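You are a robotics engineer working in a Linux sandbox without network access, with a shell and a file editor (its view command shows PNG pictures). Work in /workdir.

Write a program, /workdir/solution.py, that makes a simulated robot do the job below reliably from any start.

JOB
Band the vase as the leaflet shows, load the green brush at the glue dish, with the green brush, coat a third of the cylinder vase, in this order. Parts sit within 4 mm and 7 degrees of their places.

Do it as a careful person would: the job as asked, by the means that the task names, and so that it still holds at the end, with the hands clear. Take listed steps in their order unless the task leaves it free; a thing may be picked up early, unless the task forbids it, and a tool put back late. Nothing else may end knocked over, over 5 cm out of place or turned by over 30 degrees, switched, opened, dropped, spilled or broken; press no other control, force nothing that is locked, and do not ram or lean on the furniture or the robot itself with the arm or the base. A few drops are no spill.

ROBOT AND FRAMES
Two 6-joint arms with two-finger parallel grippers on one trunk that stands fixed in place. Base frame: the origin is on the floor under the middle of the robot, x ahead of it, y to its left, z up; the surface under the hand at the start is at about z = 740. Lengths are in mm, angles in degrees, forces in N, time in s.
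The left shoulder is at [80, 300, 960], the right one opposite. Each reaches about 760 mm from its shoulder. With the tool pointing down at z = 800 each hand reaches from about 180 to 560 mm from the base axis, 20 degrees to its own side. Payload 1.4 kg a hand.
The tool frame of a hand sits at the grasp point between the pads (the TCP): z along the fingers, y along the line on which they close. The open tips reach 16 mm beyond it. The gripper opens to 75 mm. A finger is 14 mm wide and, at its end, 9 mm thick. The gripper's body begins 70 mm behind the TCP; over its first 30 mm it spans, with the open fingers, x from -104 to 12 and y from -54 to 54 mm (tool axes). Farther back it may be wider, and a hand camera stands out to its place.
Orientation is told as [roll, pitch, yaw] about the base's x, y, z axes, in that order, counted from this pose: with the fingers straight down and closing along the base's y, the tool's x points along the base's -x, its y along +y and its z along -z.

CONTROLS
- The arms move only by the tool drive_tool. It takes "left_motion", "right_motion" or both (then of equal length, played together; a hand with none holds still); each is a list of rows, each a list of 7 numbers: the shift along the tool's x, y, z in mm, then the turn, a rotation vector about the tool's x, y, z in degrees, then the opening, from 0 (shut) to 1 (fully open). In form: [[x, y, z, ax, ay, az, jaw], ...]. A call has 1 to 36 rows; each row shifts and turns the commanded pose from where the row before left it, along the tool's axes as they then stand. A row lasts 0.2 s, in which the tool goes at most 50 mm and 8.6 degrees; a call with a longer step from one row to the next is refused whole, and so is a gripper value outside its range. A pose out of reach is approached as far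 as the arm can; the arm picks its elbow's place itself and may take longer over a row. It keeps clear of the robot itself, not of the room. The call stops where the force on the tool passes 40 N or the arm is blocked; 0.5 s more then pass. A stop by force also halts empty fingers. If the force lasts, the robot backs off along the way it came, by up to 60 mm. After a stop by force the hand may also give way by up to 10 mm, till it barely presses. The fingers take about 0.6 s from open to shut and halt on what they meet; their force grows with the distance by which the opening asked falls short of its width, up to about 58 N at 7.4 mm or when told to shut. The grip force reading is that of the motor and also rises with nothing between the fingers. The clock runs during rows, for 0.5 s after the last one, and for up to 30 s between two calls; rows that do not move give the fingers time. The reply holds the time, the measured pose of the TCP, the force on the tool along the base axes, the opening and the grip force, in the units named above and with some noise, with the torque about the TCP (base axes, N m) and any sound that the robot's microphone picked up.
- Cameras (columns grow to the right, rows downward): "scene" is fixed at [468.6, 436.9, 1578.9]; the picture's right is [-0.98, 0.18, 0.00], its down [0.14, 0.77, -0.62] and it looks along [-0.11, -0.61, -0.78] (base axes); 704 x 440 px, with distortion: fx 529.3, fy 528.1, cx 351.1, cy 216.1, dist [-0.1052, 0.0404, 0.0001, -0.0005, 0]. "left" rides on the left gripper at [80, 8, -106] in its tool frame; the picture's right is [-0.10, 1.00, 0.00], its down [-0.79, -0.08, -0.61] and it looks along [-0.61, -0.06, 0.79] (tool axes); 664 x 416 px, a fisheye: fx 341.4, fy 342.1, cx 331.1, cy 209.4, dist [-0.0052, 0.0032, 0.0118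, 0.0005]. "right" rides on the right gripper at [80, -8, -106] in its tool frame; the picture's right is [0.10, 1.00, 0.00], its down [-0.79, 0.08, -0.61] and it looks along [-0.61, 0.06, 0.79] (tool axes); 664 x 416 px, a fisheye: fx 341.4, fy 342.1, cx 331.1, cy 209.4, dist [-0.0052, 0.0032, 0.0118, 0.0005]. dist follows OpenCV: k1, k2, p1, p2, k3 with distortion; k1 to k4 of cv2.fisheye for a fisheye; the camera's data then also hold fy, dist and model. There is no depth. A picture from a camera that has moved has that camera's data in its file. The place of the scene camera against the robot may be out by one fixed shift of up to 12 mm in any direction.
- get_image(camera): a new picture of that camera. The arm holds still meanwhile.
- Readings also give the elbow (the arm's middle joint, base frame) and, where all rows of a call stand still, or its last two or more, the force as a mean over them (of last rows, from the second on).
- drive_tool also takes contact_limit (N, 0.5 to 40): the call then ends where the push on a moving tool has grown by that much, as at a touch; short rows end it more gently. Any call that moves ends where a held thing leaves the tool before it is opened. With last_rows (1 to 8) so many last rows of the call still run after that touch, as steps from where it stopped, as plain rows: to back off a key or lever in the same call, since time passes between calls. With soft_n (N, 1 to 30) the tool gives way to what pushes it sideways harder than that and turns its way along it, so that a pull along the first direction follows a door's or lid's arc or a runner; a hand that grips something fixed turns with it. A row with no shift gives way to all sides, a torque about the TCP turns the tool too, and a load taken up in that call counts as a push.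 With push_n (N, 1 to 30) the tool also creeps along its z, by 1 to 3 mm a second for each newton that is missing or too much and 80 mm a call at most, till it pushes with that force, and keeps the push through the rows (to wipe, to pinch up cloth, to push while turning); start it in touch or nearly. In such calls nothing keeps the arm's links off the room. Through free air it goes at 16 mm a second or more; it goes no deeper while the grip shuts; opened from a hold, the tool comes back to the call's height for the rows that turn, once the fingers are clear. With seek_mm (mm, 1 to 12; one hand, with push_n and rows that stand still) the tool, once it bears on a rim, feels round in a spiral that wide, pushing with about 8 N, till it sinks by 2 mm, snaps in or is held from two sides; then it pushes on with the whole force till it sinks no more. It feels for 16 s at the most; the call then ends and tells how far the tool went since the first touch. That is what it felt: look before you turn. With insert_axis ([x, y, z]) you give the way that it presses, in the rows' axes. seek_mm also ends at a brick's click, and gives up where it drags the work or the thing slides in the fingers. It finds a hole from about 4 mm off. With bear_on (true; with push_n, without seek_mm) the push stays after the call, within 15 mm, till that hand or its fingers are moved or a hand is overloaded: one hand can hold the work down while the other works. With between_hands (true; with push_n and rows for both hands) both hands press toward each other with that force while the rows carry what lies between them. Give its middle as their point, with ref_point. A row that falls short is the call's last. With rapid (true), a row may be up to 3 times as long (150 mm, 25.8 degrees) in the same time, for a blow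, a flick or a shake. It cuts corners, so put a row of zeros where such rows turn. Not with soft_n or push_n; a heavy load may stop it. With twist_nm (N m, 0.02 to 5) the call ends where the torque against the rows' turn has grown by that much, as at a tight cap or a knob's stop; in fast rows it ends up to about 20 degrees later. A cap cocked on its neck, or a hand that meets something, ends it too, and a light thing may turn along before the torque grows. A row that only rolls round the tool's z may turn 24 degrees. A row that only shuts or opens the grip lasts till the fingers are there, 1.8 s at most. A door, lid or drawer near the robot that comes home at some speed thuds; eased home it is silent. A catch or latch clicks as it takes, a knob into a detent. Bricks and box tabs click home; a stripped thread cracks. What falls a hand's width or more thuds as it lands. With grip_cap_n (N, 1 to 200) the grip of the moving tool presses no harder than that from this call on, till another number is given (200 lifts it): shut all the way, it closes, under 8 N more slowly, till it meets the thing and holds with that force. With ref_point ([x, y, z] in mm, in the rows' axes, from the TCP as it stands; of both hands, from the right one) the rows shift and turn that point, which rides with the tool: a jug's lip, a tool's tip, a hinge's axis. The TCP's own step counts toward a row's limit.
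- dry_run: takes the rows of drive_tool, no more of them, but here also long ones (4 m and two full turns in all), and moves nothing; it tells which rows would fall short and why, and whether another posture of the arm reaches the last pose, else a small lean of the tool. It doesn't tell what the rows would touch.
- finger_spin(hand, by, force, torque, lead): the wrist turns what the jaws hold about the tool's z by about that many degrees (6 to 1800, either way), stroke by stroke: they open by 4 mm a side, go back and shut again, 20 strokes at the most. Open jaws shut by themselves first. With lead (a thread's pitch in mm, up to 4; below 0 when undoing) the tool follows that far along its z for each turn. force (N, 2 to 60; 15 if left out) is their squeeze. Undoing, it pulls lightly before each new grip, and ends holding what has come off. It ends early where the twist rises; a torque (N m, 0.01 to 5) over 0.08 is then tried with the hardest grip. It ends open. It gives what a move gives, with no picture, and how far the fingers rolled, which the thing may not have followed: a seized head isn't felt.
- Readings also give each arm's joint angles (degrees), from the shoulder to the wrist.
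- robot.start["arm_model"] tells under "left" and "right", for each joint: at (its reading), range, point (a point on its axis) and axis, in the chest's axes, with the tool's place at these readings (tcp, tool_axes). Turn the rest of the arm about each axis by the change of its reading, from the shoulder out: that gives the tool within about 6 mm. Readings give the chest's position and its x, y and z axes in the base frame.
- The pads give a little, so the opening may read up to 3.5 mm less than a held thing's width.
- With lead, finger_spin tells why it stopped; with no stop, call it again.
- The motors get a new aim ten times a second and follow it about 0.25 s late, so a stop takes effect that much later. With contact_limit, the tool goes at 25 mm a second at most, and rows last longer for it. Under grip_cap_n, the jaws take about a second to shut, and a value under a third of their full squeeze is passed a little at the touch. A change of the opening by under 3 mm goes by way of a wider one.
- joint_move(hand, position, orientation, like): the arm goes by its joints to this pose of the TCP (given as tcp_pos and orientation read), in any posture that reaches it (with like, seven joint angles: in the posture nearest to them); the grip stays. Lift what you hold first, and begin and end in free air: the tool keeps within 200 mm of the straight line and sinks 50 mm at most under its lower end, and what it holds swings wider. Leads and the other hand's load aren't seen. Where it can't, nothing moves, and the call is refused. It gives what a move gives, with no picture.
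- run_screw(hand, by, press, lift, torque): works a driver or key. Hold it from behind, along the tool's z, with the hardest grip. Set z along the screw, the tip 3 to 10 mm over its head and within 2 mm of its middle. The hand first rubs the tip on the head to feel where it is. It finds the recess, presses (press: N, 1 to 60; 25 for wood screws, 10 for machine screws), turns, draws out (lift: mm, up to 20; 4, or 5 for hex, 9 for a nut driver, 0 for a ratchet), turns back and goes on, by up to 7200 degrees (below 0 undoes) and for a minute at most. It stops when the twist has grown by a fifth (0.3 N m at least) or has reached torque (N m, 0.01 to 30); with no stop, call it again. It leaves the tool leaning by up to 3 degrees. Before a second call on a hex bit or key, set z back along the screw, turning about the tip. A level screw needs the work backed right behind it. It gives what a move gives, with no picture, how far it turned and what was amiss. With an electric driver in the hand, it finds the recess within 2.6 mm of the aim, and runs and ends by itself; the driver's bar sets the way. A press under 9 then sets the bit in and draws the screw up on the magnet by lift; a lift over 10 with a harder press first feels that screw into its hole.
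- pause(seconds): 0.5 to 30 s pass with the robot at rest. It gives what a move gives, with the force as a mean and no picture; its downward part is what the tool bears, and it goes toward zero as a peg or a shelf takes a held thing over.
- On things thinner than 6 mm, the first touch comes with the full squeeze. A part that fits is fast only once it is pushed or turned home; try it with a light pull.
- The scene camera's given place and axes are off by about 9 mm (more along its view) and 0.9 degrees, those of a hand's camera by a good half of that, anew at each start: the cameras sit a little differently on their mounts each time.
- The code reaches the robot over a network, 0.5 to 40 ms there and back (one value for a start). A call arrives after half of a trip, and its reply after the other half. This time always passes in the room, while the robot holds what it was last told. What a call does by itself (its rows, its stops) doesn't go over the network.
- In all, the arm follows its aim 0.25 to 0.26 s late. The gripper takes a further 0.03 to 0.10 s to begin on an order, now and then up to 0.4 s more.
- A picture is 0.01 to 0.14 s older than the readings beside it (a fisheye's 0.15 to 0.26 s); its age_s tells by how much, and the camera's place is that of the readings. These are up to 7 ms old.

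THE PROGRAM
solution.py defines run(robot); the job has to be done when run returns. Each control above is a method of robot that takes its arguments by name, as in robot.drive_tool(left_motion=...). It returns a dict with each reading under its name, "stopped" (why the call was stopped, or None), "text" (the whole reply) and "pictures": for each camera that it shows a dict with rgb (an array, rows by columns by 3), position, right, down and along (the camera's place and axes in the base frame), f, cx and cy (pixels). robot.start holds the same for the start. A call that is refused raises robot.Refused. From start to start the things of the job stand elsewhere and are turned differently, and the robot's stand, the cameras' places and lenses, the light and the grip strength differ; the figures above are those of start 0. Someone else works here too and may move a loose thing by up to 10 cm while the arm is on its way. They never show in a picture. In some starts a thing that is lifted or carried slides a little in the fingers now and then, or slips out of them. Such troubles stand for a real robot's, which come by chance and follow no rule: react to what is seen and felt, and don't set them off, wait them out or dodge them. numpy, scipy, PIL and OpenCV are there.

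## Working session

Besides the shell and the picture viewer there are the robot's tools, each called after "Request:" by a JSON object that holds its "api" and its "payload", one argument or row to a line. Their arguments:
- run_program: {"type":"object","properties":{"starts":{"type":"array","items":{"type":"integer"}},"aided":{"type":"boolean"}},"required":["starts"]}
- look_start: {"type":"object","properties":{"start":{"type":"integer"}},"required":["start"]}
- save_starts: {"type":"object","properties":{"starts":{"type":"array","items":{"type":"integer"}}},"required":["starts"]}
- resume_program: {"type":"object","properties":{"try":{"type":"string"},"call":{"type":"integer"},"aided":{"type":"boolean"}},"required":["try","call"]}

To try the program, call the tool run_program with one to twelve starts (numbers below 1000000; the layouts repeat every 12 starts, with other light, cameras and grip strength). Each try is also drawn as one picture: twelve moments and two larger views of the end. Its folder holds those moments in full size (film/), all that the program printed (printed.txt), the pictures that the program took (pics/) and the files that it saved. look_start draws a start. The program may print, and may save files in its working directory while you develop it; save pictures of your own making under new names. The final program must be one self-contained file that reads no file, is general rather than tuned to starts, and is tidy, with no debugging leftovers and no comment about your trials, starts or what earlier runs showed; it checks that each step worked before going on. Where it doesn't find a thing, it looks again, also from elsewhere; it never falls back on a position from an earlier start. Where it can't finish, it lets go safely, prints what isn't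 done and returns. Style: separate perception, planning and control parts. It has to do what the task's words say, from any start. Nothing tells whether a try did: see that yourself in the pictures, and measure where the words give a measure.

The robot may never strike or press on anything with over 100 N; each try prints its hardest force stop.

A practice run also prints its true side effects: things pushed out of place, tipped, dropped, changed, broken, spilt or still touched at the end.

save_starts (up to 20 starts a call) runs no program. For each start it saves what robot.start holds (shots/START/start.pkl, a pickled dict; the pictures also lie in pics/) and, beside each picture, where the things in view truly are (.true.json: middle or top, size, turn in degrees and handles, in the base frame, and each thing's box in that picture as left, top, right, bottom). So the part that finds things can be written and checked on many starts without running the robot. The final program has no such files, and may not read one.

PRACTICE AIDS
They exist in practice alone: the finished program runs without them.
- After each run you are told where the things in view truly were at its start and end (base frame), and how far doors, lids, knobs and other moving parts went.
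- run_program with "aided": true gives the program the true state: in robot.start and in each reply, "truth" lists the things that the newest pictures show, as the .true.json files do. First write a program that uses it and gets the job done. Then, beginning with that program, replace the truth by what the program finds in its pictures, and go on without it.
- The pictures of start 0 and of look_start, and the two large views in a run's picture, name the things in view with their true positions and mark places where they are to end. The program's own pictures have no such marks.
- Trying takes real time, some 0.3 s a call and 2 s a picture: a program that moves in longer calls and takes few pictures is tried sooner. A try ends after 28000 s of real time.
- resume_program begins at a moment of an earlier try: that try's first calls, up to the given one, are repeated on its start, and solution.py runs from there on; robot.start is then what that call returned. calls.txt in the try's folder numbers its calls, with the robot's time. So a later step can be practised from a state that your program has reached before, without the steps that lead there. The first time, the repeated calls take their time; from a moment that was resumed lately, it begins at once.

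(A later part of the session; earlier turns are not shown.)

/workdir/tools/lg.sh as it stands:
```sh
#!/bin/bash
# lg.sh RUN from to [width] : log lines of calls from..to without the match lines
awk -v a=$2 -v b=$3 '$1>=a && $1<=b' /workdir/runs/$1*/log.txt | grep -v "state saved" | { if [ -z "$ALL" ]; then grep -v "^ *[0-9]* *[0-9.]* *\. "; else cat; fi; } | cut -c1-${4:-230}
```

View /tmp/a.png

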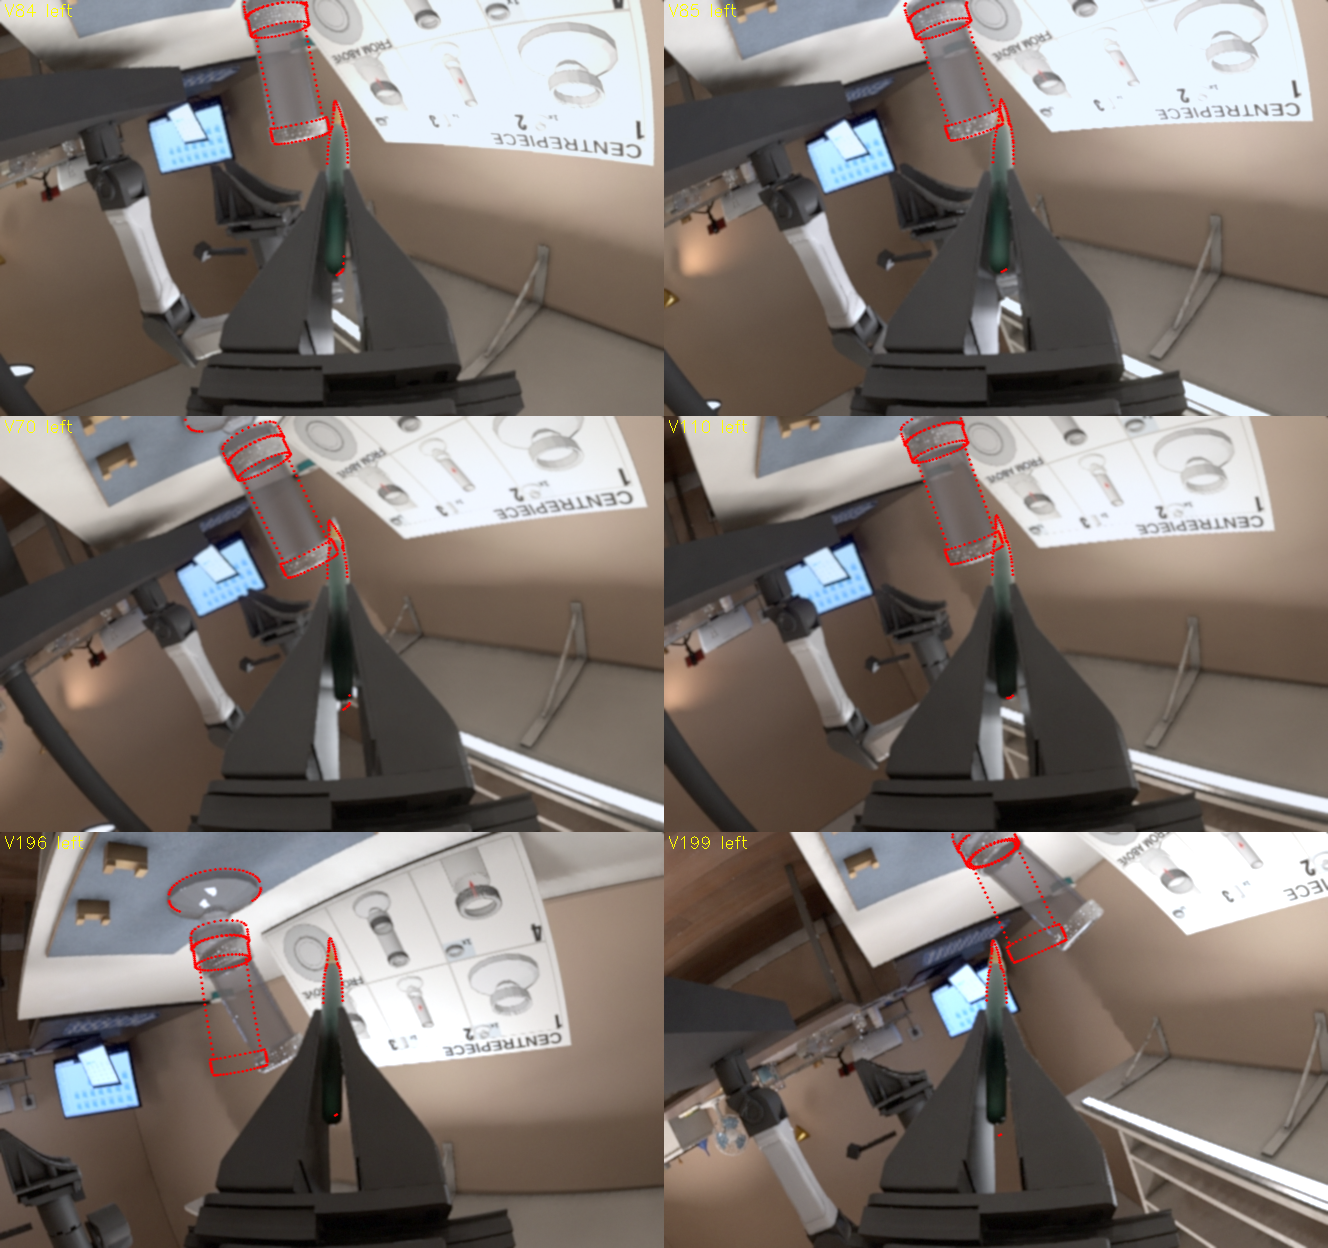

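```bash
cd /workdir; tools/lg.sh 038_start86 625 673 200 | grep -v "in_hand\|RAW\|not matched"; export OMP_NUM_THREADS=1; python tools/show.py 038_start86 /tmp/a.png 1 100 181 182 183 184;  python tools/show.py 038_start84 /tmp/b.png 1 100 147 156 ;python -c "
import cv2,numpy as np
cv2.imwrite('/tmp/a.png', np.vstack([cv2.imread(f'/tmp/{k}.png') for k in 'ab']))"
```

```text
 625 1438.0    go left <444.4,138.6,925.7 t55.3 y-151> = None err [ 0.29  0.26 -0.22 -0.42 -0.18 -0.19] q [ -2.  23. 112.  16. 140. -57.]
 626 1438.0    look left V183 glas:[526.0, -76.0, 780.0]t0 cyli:[526.0, -76.0, 870.0]t0 gree:[473.0, 93.0, 883.0]t39
 626 1438.0    > close_on brush Grasp(right tilt5 [1.99 0.   3.83] off60 open34) arr(6, 6)
 627 1439.7     grip Arm 34.00 = None 34.00
 628 1444.7     go right <469.7,51.1,930.0 t49.0 y-55> = None err [ 3.27 -2.03  2.5  -0.39 -0.82 -0.45] q [ 33.  33.  82.  27.  52. -72.]
 629 1444.7     look right V184
 629 1444.7     confirm (V184) brush arr(6, 6) = True <475.1,95.6,885.2 t45.6 y-58>
 630 1446.8     slide right <472.4,68.7,910.3 t50.0 y-55> 60 = None err [ 3.82  3.99 -0.03  0.45 -0.7   0.19] q [ 35.  38.  81.  22.  51. -68.]
 631 1446.8     look right V185
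 631 1446.8     confirm (V185) brush arr(6, 6) = True <475.4,95.0,886.4 t46.3 y-58>
 632 1449.0     slide right <474.4,93.2,890.2 t50.7 y-55> 40 True = None err [-4.02 -3.13 -2.91 -0.37  0.91 -0.08] q [ 37.  41.  81.  19.  52. -65.]
 633 1450.5     slide right <474.4,93.2,890.2 t50.7 y-55> 20 False = None err [-1.51 -1.57 -0.67 -0.21  0.42 -0.11] q [ 37.  41.  80.  19.  52. -66.]
 634 1451.6     grip Arm 0 = None 9.70
 635 1452.8    grip Arm 40.00 = None 40.30
 635 1452.8    > withdraw left 85.00
 637 1459.3    go left <275.0,320.0,985.0 t0.0 y180> = None err [-2.2  -0.57  1.06 -0.26  0.36  0.25] q [  4.  -4. 108.  75.  89.  -1.]
 638 1459.3    look right V186 glas:[526.0, -76.0, 780.0]t0 cyli:[544.0, -63.0, 874.0]t20 gree:[476.0, 92.0, 885.0]t40
 638 1459.3   hand_over = True
 638 1459.3  > hand_over right (Grasp(left tilt90 [-13.77   0.    61.06] off70 open40) Grasp(left tilt90 [-13.77   0.    61.06] off70 open40))
 638 1459.3   plan_handover = (<486.1,173.1,849.5 t49.7 y-52> Grasp(left tilt90 [-13.77   0.    61.06] off70 open40)) cpu5.6
 639 1467.2   go right <485.1,171.3,851.1 t51.0 y-50> = None err [-2.06 -0.21 -2.02 -0.15  0.33  0.36] q [ 46.  53.  72.   6.  67. -64.]
 640 1467.2   look right V187 glas:[526.0, -76.0, 780.0]t0 cyli:[544.0, -63.0, 874.0]t20 gree:[483.0, 173.0, 842.0]t29
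 640 1467.2   > close_on brush Grasp(left tilt90 [-13.77   0.    61.06] off70 open40) arr(6, 6)
 641 1469.4    grip Arm 40.00 = None 40.40
 642 1472.9    go left <425.1,262.4,926.4 t52.3 y-155> = None err [-1.18  1.15 -2.65  0.45  0.26  0.11] q [ 15.  20. 110.  36. 140. -19.]
 643 1472.9    look left V188
 643 1472.9    confirm (V188) brush arr(6, 6) = True <485.3,178.7,843.6 t30.5 y-54>
 644 1475.0    slide left <436.6,251.1,893.5 t59.6 y-157> 60 = None err [ 0.06  0.59 -1.29  0.28  0.16  0.15] q [ 15.  27. 112.  24. 147. -20.]
 645 1475.0    look left V189
 645 1475.0    confirm (V189) brush arr(6, 6) = True <483.7,177.0,844.2 t30.0 y-55>
 646 1477.3    slide left <449.6,219.9,874.4 t60.0 y-157> 40 True = None err [-1.37  0.31  1.71 -0.53  0.11 -0.03] q [ 10.  30. 114.  13. 147. -29.]
 647 1478.7    grip Arm 0 = None 6.50
 648 1479.8   grip Arm 34.00 = None 34.50
 648 1479.8   > withdraw right 75.00
 650 1488.8   go right <275.0,-320.0,985.0 t0.0 y180> = None err [-2.39  1.67 -0.76  0.28  0.11  0.11] q [ -5.  -3. 108.  76.  88.  -8.] cpu1.1
 651 1488.8   look left V190 glas:[526.0, -76.0, 780.0]t0 cyli:[544.0, -63.0, 874.0]t20 gree:[487.0, 168.0, 841.0]t29
 651 1488.8  hand_over = True
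 651 1488.8 > examine
 652 1492.6  go left <417.2,133.5,930.1 t54.8 y148> = None err [ 0.3  -2.46  0.71 -0.26 -0.25 -0.08] q [-25.  -5. 137. -10.  93.  -1.]
 653 1492.6  look left V191 glas:[526.0, -76.0, 780.0]t0 cyli:[544.0, -63.0, 874.0]t20 gree:[472.0, 95.0, 903.0]t85
 655 1496.4  look right V192
 655 1496.4  bristle_tint = -0.06
 656 1501.6  go right <275.0,-320.0,985.0 t0.0 y180> = None err [ 0.27 -0.02 -0.14 -0.03  0.07 -0.09] q [ -5.  -3. 107.  76.  89.  -8.]
 657 1501.6  look left V193 glas:[526.0, -76.0, 780.0]t0 cyli:[544.0, -63.0, 874.0]t20 gree:[472.0, 95.0, 903.0]t85
 657 1501.6 examine = -0.06
 657 1501.6 reckon Coat -0.06 = None {share:0.34 sweeps:2 harder:0.00 to_do:(186.00 198.00 210.00 222.00 234.00 246.00) unreckoned:() strokes_left:0 dipped:False dry:-0.90 full:-0.06 spent:-0.06}
 657 1501.6 > dip
 657 1501.6  plan_dip = <3.4,-16.3,9.4 t42.0 y-78> cpu1.4
 658 1505.6  go left <381.6,272.2,909.5 t39.0 y168> = None err [ 2.06 -1.3   2.07 -0.24 -0.59  0.18] q [ -7. -11. 138.  12.  87.  -2.]
 659 1505.6  look left V194
 659 1505.6  confirm (V194) glue dish None = True <500.0,260.6,738.1 t0.5 y72>
 660 1508.0  slide left <381.0,274.7,896.5 t38.7 y167> 40 = None err [-1.32 -1.19  0.6  -0.03  0.21 -0.55] q [ -7. -10. 140.  10.  88.   1.]
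 661 1509.6  slide left <381.0,274.7,881.5 t38.7 y167> 40 = None err [-0.52 -0.66  0.04 -0.06  0.12 -0.1 ] q [ -7.  -8. 142.   5.  88.  -0.]
 662 1511.1  slide left <381.0,274.7,869.5 t38.7 y167> 40 = None err [-0.12 -0.02 -0.02 -0.1   0.02  0.02] q [ -6.  -6. 144.   2.  88.  -0.]
 664 1514.6  slide left <381.0,274.7,909.5 t38.7 y167> 50 = None err [ 2.12 -0.9   1.28 -0.13 -0.51  0.01] q [ -7. -11. 138.  13.  88.  -0.]
 665 1514.6  look left V195
 665 1514.6  confirm (V195) glue dish = True <498.0,261.2,739.8 t0.0 y72>
 665 1514.6 > check_load
 665 1514.6  > examine
 666 1517.3   go left <408.6,139.2,931.9 t55.1 y140> = None err [-0.02 -0.52 -0.15  0.16 -0.1  -0.36] q [-26.  -8. 140.  -9.  92.   4.]
 667 1517.3   look left V196 glas:[526.0, -76.0, 780.0]t0 cyli:[544.0, -63.0, 874.0]t20 gree:[463.0, 102.0, 903.0]t89
 669 1521.8   look right V197
 669 1521.8   bristle_tint = -0.05
 670 1527.1   go right <275.0,-320.0,985.0 t0.0 y180> = None err [ 0.37  1.07 -0.75 -0.11 -0.24 -0.19] q [ -5.  -3. 107.  76.  89.  -7.]
 671 1527.1   look left V198 glas:[526.0, -76.0, 780.0]t0 cyli:[544.0, -63.0, 874.0]t20 gree:[463.0, 102.0, 903.0]t89
 671 1527.1  examine = -0.05
 671 1527.1  refill Coat -0.05 = True {share:0.34 sweeps:2 harder:0.00 to_do:(186.00 198.00 210.00 222.00 234.00 246.00) unreckoned:() strokes_left:10 dipped:False dry:-0.90 full:-0.05 spent:-0.06}
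 671 1527.1 > brush_stripe
 672 1531.2  go left <403.2,123.2,982.5 t63.9 y76> = None err [ 2.16 -0.15  1.24 -0.05 -0.41  0.35] q [-15. -10. 134.  -0. 131.  42.]
 673 1531.2  look left V199 glas:[526.0, -76.0, 780.0]t0 cyli:[544.0, -63.0, 874.0]t20 gree:[430.0, 58.0, 964.0]t103
 673 1531.2  confirm (V199) vase [4.  4.  3.  0.5 0.5 0. ] = False None
 673 1531.2 PRINT Setback in 'coat a third of the vase': the vase is not where it was.
 673 1531.2 > recover
```

View /tmp/a.png

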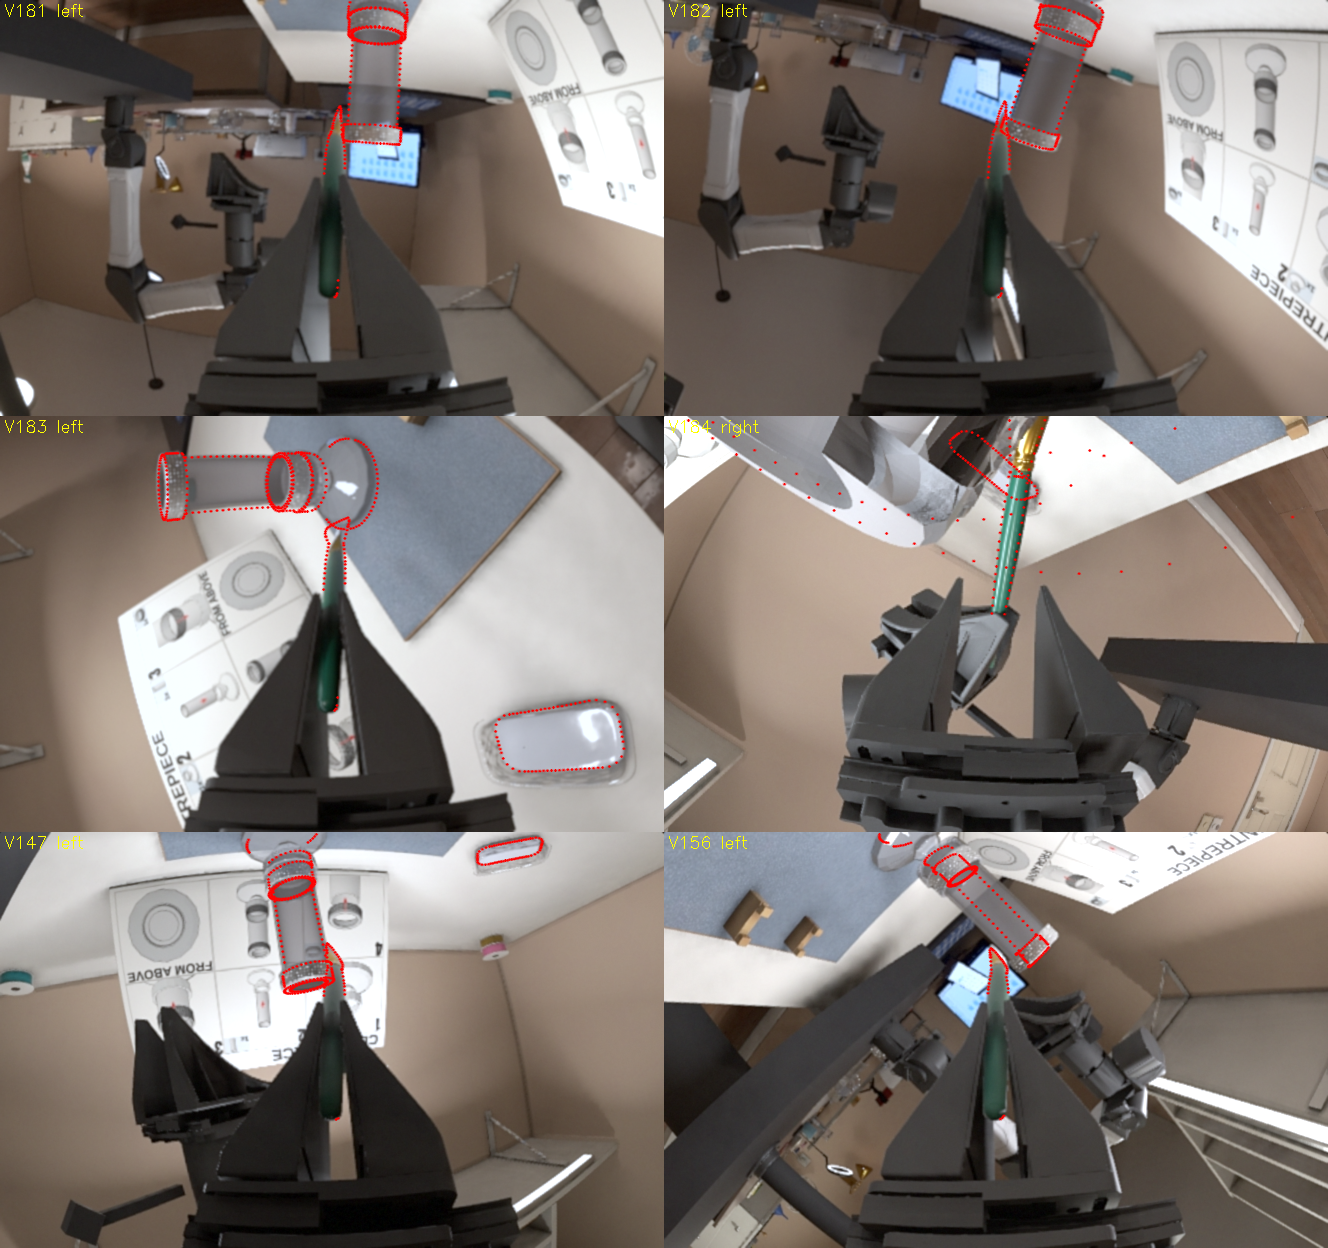

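```bash
cd /workdir; cat src/50_room.py src/52_plans.py; sed -n 1,157p src/20_body.py
```

```text
# ======================================================================================
# Planning: what is in the way, and ways around it
# ======================================================================================

TABLE = block((-2000, -2000, 0), (2000, 2000, TABLE_Z))
TRUNK = [block((-300, -410, 858), (163, 410, 897)), block((-300, -200, 0), (110, 200, 860)), block((-150, -60, 890), (40, 60, 1700)),
         *(drum(58, 890, 1015).at(flat_pose(65, 300 * side, 0)) for side in (-1, 1))]
SELF_MARGIN, SELF_COMFORT = 12.0, 44.0


def ball_distance(points, balls):
    squares = dot(points, points)[..., None] - 2 * points @ balls[:, :3].T + dot(balls[:, :3], balls[:, :3])
    return (np.sqrt(np.abs(squares)) - balls[:, 3]).min(-1)


@dataclass
class Space:
    """The room as one arm finds it. `on_tool` is balls in its tool frame, `other_arm` balls in the base frame,
    and `shunned` the postures in which the arm has lately met with a setback."""
    calibration: Calibration
    hand: str
    on_tool: np.ndarray
    ground: list
    solids: list
    other_arm: np.ndarray
    shunned: list

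    def joints_for(self, tool, slack=0.0):
        return self.calibration.joints_for(self.hand, tool, slack=slack)

    def tool_at(self, joints):
        return self.calibration.frames(self.hand, joints)[..., 6, :, :]

    def balls_at(self, joints):
        return body_balls(self.calibration.frames(self.hand, joints), self.on_tool)

    def gaps(self, joints, grace=0.0):
        """The least gaps to the room and to the robot, for one posture or an array of them. Small parts may be nearer the ground by `grace`."""
        balls = self.balls_at(joints)
        centres, radii = balls[..., :3], balls[..., 3]
        room = [solid.distance(centres) + grace * (radii < 9.5) for solid in self.ground] + [solid.distance(centres) for solid in self.solids]
        robot, free = ball_distance(centres, self.other_arm), len(ARM_BALLS[1]) + len(ARM_BALLS[2])
        robot[..., free:] = np.min([robot[..., free:]] + [solid.distance(centres[..., free:, :]) for solid in TRUNK], axis=0)
        return (np.min(room, axis=0) - radii).min(-1), (robot - radii).min(-1)

    def clearance(self, joints):
        """The least gap to anything, less the margin that the robot keeps to itself."""
        room, robot = self.gaps(joints)
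        return np.minimum(room, robot - SELF_MARGIN)

    def setbacks_near(self, postures):
        return sum(np.any(joint_travel(postures - joints) < 10) for joints in self.shunned)

    def effort(self, tools, least_gap=4.0, grace=0.0):
        """How awkward some poses of the tool are together: infinite where one is out of reach or too near something."""
        postures = []
        for tool in tools:
            postures.append(self.joints_for(tool))
            if postures[-1] is None:
                return math.inf
        postures = np.array(postures)
        room, robot = (gaps.min() for gaps in self.gaps(postures, grace))
        if room < least_gap or robot < SELF_MARGIN:
            return math.inf
        cramped = np.maximum((8, 8, 25, 10, 12, 8) - joint_margins(postures).min(0), 0).sum()
        twisted = np.abs(postures[:, 4:] - JOINT_ZERO[4:]).mean(0) @ (2, 1)
        return max(22 - room, 0) + 1.3 * max(SELF_COMFORT - robot, 0) + 0.6 * cramped + 0.04 * twisted + 25 * self.setbacks_near(postures)

    def in_sight(self, eye, point):
        """Whether nothing stands between an eye and the surroundings of a point."""
        sight = np.linspace(eye, point + 75 * unit(eye - point), 14)
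        gaps = [solid.distance(sight) for solid in self.solids + TRUNK if solid.opaque] + [ball_distance(sight, self.other_arm)]
        return np.min(gaps) > 15

    def line(self, start, tool, slack=1.5):
        """Postures that take the tool straight from a posture to a pose, or None."""
        origin = self.tool_at(start)
        step = difference(tool, origin)
        count = math.ceil(max(length(step[:3]) / 12, length(step[3:]) / 4, 1))
        path = [start] + [self.joints_for(blend(origin, tool, k / count), slack) for k in range(1, count + 1)]
        return None if any(joints is None for joints in path) else np.array(path)

    def is_clear(self, corners, margin):
        """Whether a way keeps its margin, which may shrink toward ends that are themselves near something."""
        path = spaced(np.array(corners), 1.5)
        gaps = self.clearance(path)
        travel = np.r_[0, np.cumsum(joint_travel(np.diff(path, axis=0)))]
        needed = np.minimum(gaps[0] - 1.5 + 0.7 * travel, gaps[-1] - 1.5 + 0.7 * (travel[-1] - travel))
        return bool(np.all(gaps >= np.minimum(needed, margin)))

    def route(self, start, goal):
        """A short clear way between two postures, with a smaller margin only where it must be; or None."""
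        rng = np.random.default_rng(0)
        for margin, scatter in itertools.product((22, 15, 9), (8, 16, 30)):
            if self.is_clear([start, goal], margin):
                return spaced(np.array([start, goal]), 2.0)
            shares = np.sort(rng.uniform(0, 1, (150, 2, 1)), axis=1)
            bends = rng.normal(0, scatter, (150, 1, 6)) + rng.normal(0, scatter / 2, (150, 2, 6)) + scatter * UPWARD
            stops = np.clip(start + (goal - start) * shares + bends, JOINT_LOW, JOINT_HIGH)
            ways = [np.array([start, *pair, goal]) for pair in stops[self.clearance(stops).min(1) > margin]]
            for way in sorted(ways, key=lambda w: joint_travel(np.diff(w, axis=0)).sum())[:40]:
                if self.is_clear(way, margin):
                    return spaced(way, 2.0)
        return None


UPWARD = np.array([0, -0.7, -0.2, 0.3, 0, 0])


def joint_travel(change):
    """How far a change of posture moves the hand, counted in degrees of the shoulder."""
    return np.linalg.norm(change * np.array([1, 1, 1, 0.6, 0.5, 0.3]), axis=-1)


def spaced(corners, spacing):
    """Postures at even steps along a way that is given by its corners."""
    legs = [np.linspace(a, b, math.ceil(joint_travel(b - a) / spacing + 1e-6) + 1)[1:] for a, b in zip(corners, corners[1:])]
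    return np.vstack([corners[:1], *legs])


# ======================================================================================
# Planning: where to look from
# ======================================================================================

def bearing_from(hand, point):
    return heading(np.asarray(point) - (60, 300 * SIDE[hand], 0))


def viewpoints(space, point, distance, elevation, bearing=None, leeway=math.inf):
    """Postures from which the hand's camera has a point in plain view, those nearest to the wish first and shunned ones last."""
    mount = space.calibration.mount[space.hand]
    aim = mount[:3, :3] @ turn(15 * X) @ Z
    ahead = bearing_from(space.hand, point)
    bearing = ahead if bearing is None else bearing
    options = itertools.product(ahead + np.arange(-100, 101, 12.5), range(-30, 70, 8), (1.0, 1.2, 1.45, 1.8))
    options = [(abs(wrap(yaw - bearing)) * 0.6 + abs(67 - tilt - elevation) + 60 * (farther - 1), yaw, tilt, farther) for yaw, tilt, farther in options]
    shunned = []
    for _, yaw, tilt, farther in sorted(option for option in options if option[0] < leeway):
        rotation = tool_rotation(yaw, tilt)
        eye = point - rotation @ aim * distance * farther
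        joints = space.joints_for(pose(rotation, eye - rotation @ mount[:3, 3]))
        if joints is not None and np.all(joint_margins(joints) > (3, 3, 18, 3, 3, 3)) and space.clearance(joints) > 25 and space.in_sight(eye, point):
            if space.setbacks_near(joints):
                shunned.append(joints)
            else:
                yield joints
    yield from shunned


def parking_pose(hand):
    return pose(tool_rotation(0), (275, 320 * SIDE[hand], 985))


def lookouts(board, near=None):
    """The rounds of a search, each a list of looks: hand, point, distance and elevation."""
    rounds = [(("right", 0, 0, 380, 55), ("right", 170, -20, 330, 75), ("left", 0, 0, 380, 55), ("left", -250, 0, 330, 55)),
              (("left", -120, -90, 300, 70), ("left", -330, 110, 300, 45), ("right", 220, 90, 300, 60)),
              (("right", -120, 100, 330, 45), ("right", 260, -90, 300, 80), ("left", 120, -110, 330, 60))]
    if near is not None:
        yield [(hand, near, 320, 55) for hand in HANDS]
    for looks in rounds:
        yield [(hand, carry(board, (x, y, 0)), distance, elevation) for hand, x, y, distance, elevation in looks]



# ======================================================================================
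# The robot's body
# ======================================================================================

HANDS = ("left", "right")
SIDE = {"left": 1, "right": -1}
OTHER = {"left": "right", "right": "left"}
FULL_OPENING = 75.0
FINGERS_DOWN = np.diag([-1.0, 1.0, -1.0])

UPPER_ARM, FOREARM, WRIST_LINK = 264.0, np.array([-60.0, 0.0, 245.0]), 73.8
WRIST_TO_TCP = np.array([44.2, 0.0, 166.5])
JOINT_AXES = np.array([Z, Y, Y, Y, X, Z])
JOINT_SKEWS = np.cross(np.eye(3), JOINT_AXES[:, None])
JOINT_ZERO = np.array([0, 0, 0, 0, 90.0, 0])
JOINT_LOW = np.array([-145.0, -85.0, 22.0, -85.0, 6.0, -115.0])
JOINT_HIGH = np.array([145.0, 115.0, 170.0, 86.0, 174.0, 115.0])
LINK_MASSES = np.array([0.0, 1.0, 0.9, 0.45, 0.35, 0.55])
LINK_CENTRES = np.array([(0, 0, 0, 1), (0, 0, 132, 1), (-50, 0, 130, 1), (20, 0, 50, 1), (0, 0, 30, 1), (0, 0, 70, 1)], float)


def tool_rotation(yaw, tilt=0.0, lean=0.0):
    """Fingers down with the camera behind them as seen along `yaw`, then tilted that way and leant to its left."""
    return turn(yaw * Z) @ turn(-tilt * Y) @ turn(lean * X) @ FINGERS_DOWN


def read_pose(reply, hand):
    rotation = Rotation.from_euler("xyz", reply[hand + "_orientation"], degrees=True).as_matrix()
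    return pose(rotation @ FINGERS_DOWN, reply[hand + "_tcp_pos"])


def link_frames(hand, joints):
    """Frames of the six joints and of the tool, for one posture or an array of them.

    Both arms count their angles as the right one does."""
    angles = (np.asarray(joints) - JOINT_ZERO)[..., None, None] * RAD
    frames = np.zeros(angles.shape[:-3] + (7, 4, 4)) + np.eye(4)
    frames[..., :6, :3, :3] += np.sin(angles) * JOINT_SKEWS + (1 - np.cos(angles)) * (JOINT_SKEWS @ JOINT_SKEWS)
    frames[..., :3, 3] = [(60, 300 * SIDE[hand], 960), 20 * X, UPPER_ARM * Z, FOREARM, WRIST_LINK * Z, 0 * Z, WRIST_TO_TCP]
    for link in range(1, 7):
        frames[..., link, :, :] = frames[..., link - 1, :, :] @ frames[..., link, :, :]
    return frames


def tool_pose(hand, joints):
    return link_frames(hand, joints)[..., 6, :, :]


def solve_joints(hand, tool, slack=0.0):
    """Joint angles that give a tool pose, or None where it is out of reach."""
    wrist = carry(tool, -WRIST_TO_TCP) - (60, 300 * SIDE[hand], 960)
    swing = heading(wrist)
    rotation = turn(-swing * Z) @ tool[:3, :3]
    pitch = math.atan2(rotation[0, 2], rotation[2, 2]) % (2 * math.pi)
    out = math.hypot(wrist[0], wrist[1]) - 20 - WRIST_LINK * math.sin(pitch)
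    up = wrist[2] - WRIST_LINK * math.cos(pitch)
    fore = math.hypot(FOREARM[0], FOREARM[2])
    cosine = (out ** 2 + up ** 2 - UPPER_ARM ** 2 - fore ** 2) / (2 * UPPER_ARM * fore)
    if abs(cosine) > 1:
        return None
    bend = math.acos(cosine)
    shoulder = math.atan2(out, up) - math.atan2(fore * math.sin(bend), UPPER_ARM + fore * cosine)
    elbow = bend + math.atan2(-FOREARM[0], FOREARM[2])
    sideways = math.asin(min(max(-rotation[1, 2], -1), 1))
    roll = math.atan2(rotation[1, 0], rotation[1, 1])
    joints = np.r_[swing, np.degrees([shoulder, elbow, pitch - shoulder - elbow, sideways, roll])] + JOINT_ZERO
    return joints if np.all(joints >= JOINT_LOW - slack) and np.all(joints <= JOINT_HIGH + slack) else None


def joint_margins(joints):
    return np.minimum(joints - JOINT_LOW, JOINT_HIGH - joints)


def joint_jacobian(frames, point):
    """Step of a frame at `point` on the tool per degree of each joint."""
    axes = np.einsum("jab,jb->ja", frames[:6, :3, :3], JOINT_AXES)
    return np.r_[np.cross(axes, point - frames[:6, :3, 3]).T * RAD, axes.T]


def gravity_torques(frames):
    """The arm's own weight on each joint, in N m."""
    axes = np.einsum("...jab,jb->...ja", frames[..., :6, :3, :3], JOINT_AXES)
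    centres = np.einsum("...jab,jb->...ja", frames[..., :6, :3, :], LINK_CENTRES)
    moments = np.cumsum((centres * LINK_MASSES[:, None])[..., ::-1, :], axis=-2)[..., ::-1, :]
    levers = moments - frames[..., :6, :3, 3] * np.cumsum(LINK_MASSES[::-1])[::-1, None]
    return -9.81e-3 * (axes[..., 0] * levers[..., 1] - axes[..., 1] * levers[..., 0])


def nominal_mount(hand):
    """The hand camera's pose in the tool frame."""
    side = SIDE[hand]
    axes = [[-0.0974 * side, 0.9952, 0], [-0.7871, -0.0769 * side, -0.612], [-0.6091, -0.0597 * side, 0.7908]]
    left, _, right = np.linalg.svd(np.transpose(axes))
    return pose(left @ right, (79.5, 7.75 * side, -107.1))


def box_points(xs, ys, zs):
    return np.array(list(itertools.product(xs, ys, zs)), float)


def gripper_hulls(hand, opening):
    """Convex pieces that cover the gripper as its own camera sees it, in the tool frame."""
    tip = [(7.5, 0, 15.5), (7.5, 2.2, 14.5), (-4, 0, 15.5), (-16.4, 0, 1.6)]
    waist = [(7.5, 0, -12.7), (7.5, 6.8, -12.7), (-25.5, 0, -12.7)]
    root = [(7.5, 22.5, -50.5), (7.5, 26, -68), (7.5, 0, -68), (-62, 0, -68), (-62, 26, -68)]
    hulls = [(np.array(piece) + opening / 2 * Y) * [1, side, 1] for piece in (tip + waist, waist + root) for side in (-1, 1)]
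    bar = box_points((0, 7.5), SIDE[hand] * (opening / 2 + np.linspace(-36, 26, 6)), (-64, -76))
    return hulls + [bar, box_points((-100, 1), np.linspace(-50, 50, 7), (-70.5, -100))]


def ball_row(a, b, count):
    """Balls (x, y, z, radius) evenly from one to another."""
    return np.linspace(a, b, count)


FINGER_CORNERS = np.vstack([box_points((-7, 7.5), (0, 9), [15.5]), box_points([-28], (0, 9), [6])])
FINGER_BALLS = np.vstack([ball_row((3, 4.5, 11, 4.5), (-3, 4.5, 11, 4.5), 2), ball_row((3, 4.5, 2, 4.5), (-24, 4.5, 2, 4.5), 4),
                          ball_row((3, 5, -12, 5), (-24, 5, -12, 5), 3), ball_row((0, 7, -28, 8), (-28, 7, -28, 8), 3),
                          ball_row((-4, 12, -46, 12), (-42, 12, -46, 12), 3), ball_row((-5, 14, -62, 13), (-70, 14, -62, 13), 4)])
PLATE_BALLS = np.c_[box_points((-90, -61, -32, -3), (-39, -13, 13, 39), [-82]), np.full(16, 16.0)]
HOUSING_BALLS = ball_row((-44, 0, -112, 34), (-44, 0, -166, 34), 3)
ARM_BALLS = {1: ball_row((0, 0, 80, 50), (0, 0, 264, 55), 5),
             2: ball_row((-55, 0, 30, 45), (-60, 0, 245, 40), 6),
             3: np.array([(-35, 0, 35, 36), (-58, 0, 74, 38)], float)}


def finger_balls(opening):
    finger = FINGER_BALLS + [0, opening / 2, 0, 0]
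    return np.vstack([finger, finger * [1, -1, 1, 1]])


def palm_balls(hand):
    camera = np.vstack([ball_row((5, 0, -126, 10), (62, 6 * SIDE[hand], -114, 10), 4), (85, 8 * SIDE[hand], -112, 20)])
    return np.vstack([PLATE_BALLS, HOUSING_BALLS, camera])


def hand_balls(hand, opening):
    """Balls that fill the gripper and its camera, in the tool frame."""
    return np.vstack([finger_balls(opening), palm_balls(hand)])


def carry_balls(frame, balls):
    return np.c_[carry(frame, balls[:, :3]), balls[:, 3]]


def backed_off(tool, distance):
    return tool @ pose(position=-distance * Z)


def body_balls(frames, on_tool):
    """The arm's balls and those on the tool in the base frame, for one posture's frames or an array of them."""
    placed = []
    for link, balls in [*ARM_BALLS.items(), (6, on_tool)]:
        centres = balls[:, :3] @ np.swapaxes(frames[..., link, :3, :3], -1, -2) + frames[..., link, None, :3, 3]
        placed.append(np.concatenate([centres, np.broadcast_to(balls[:, 3:], centres.shape[:-1] + (1,))], axis=-1))
    return np.concatenate(placed, axis=-2)
```

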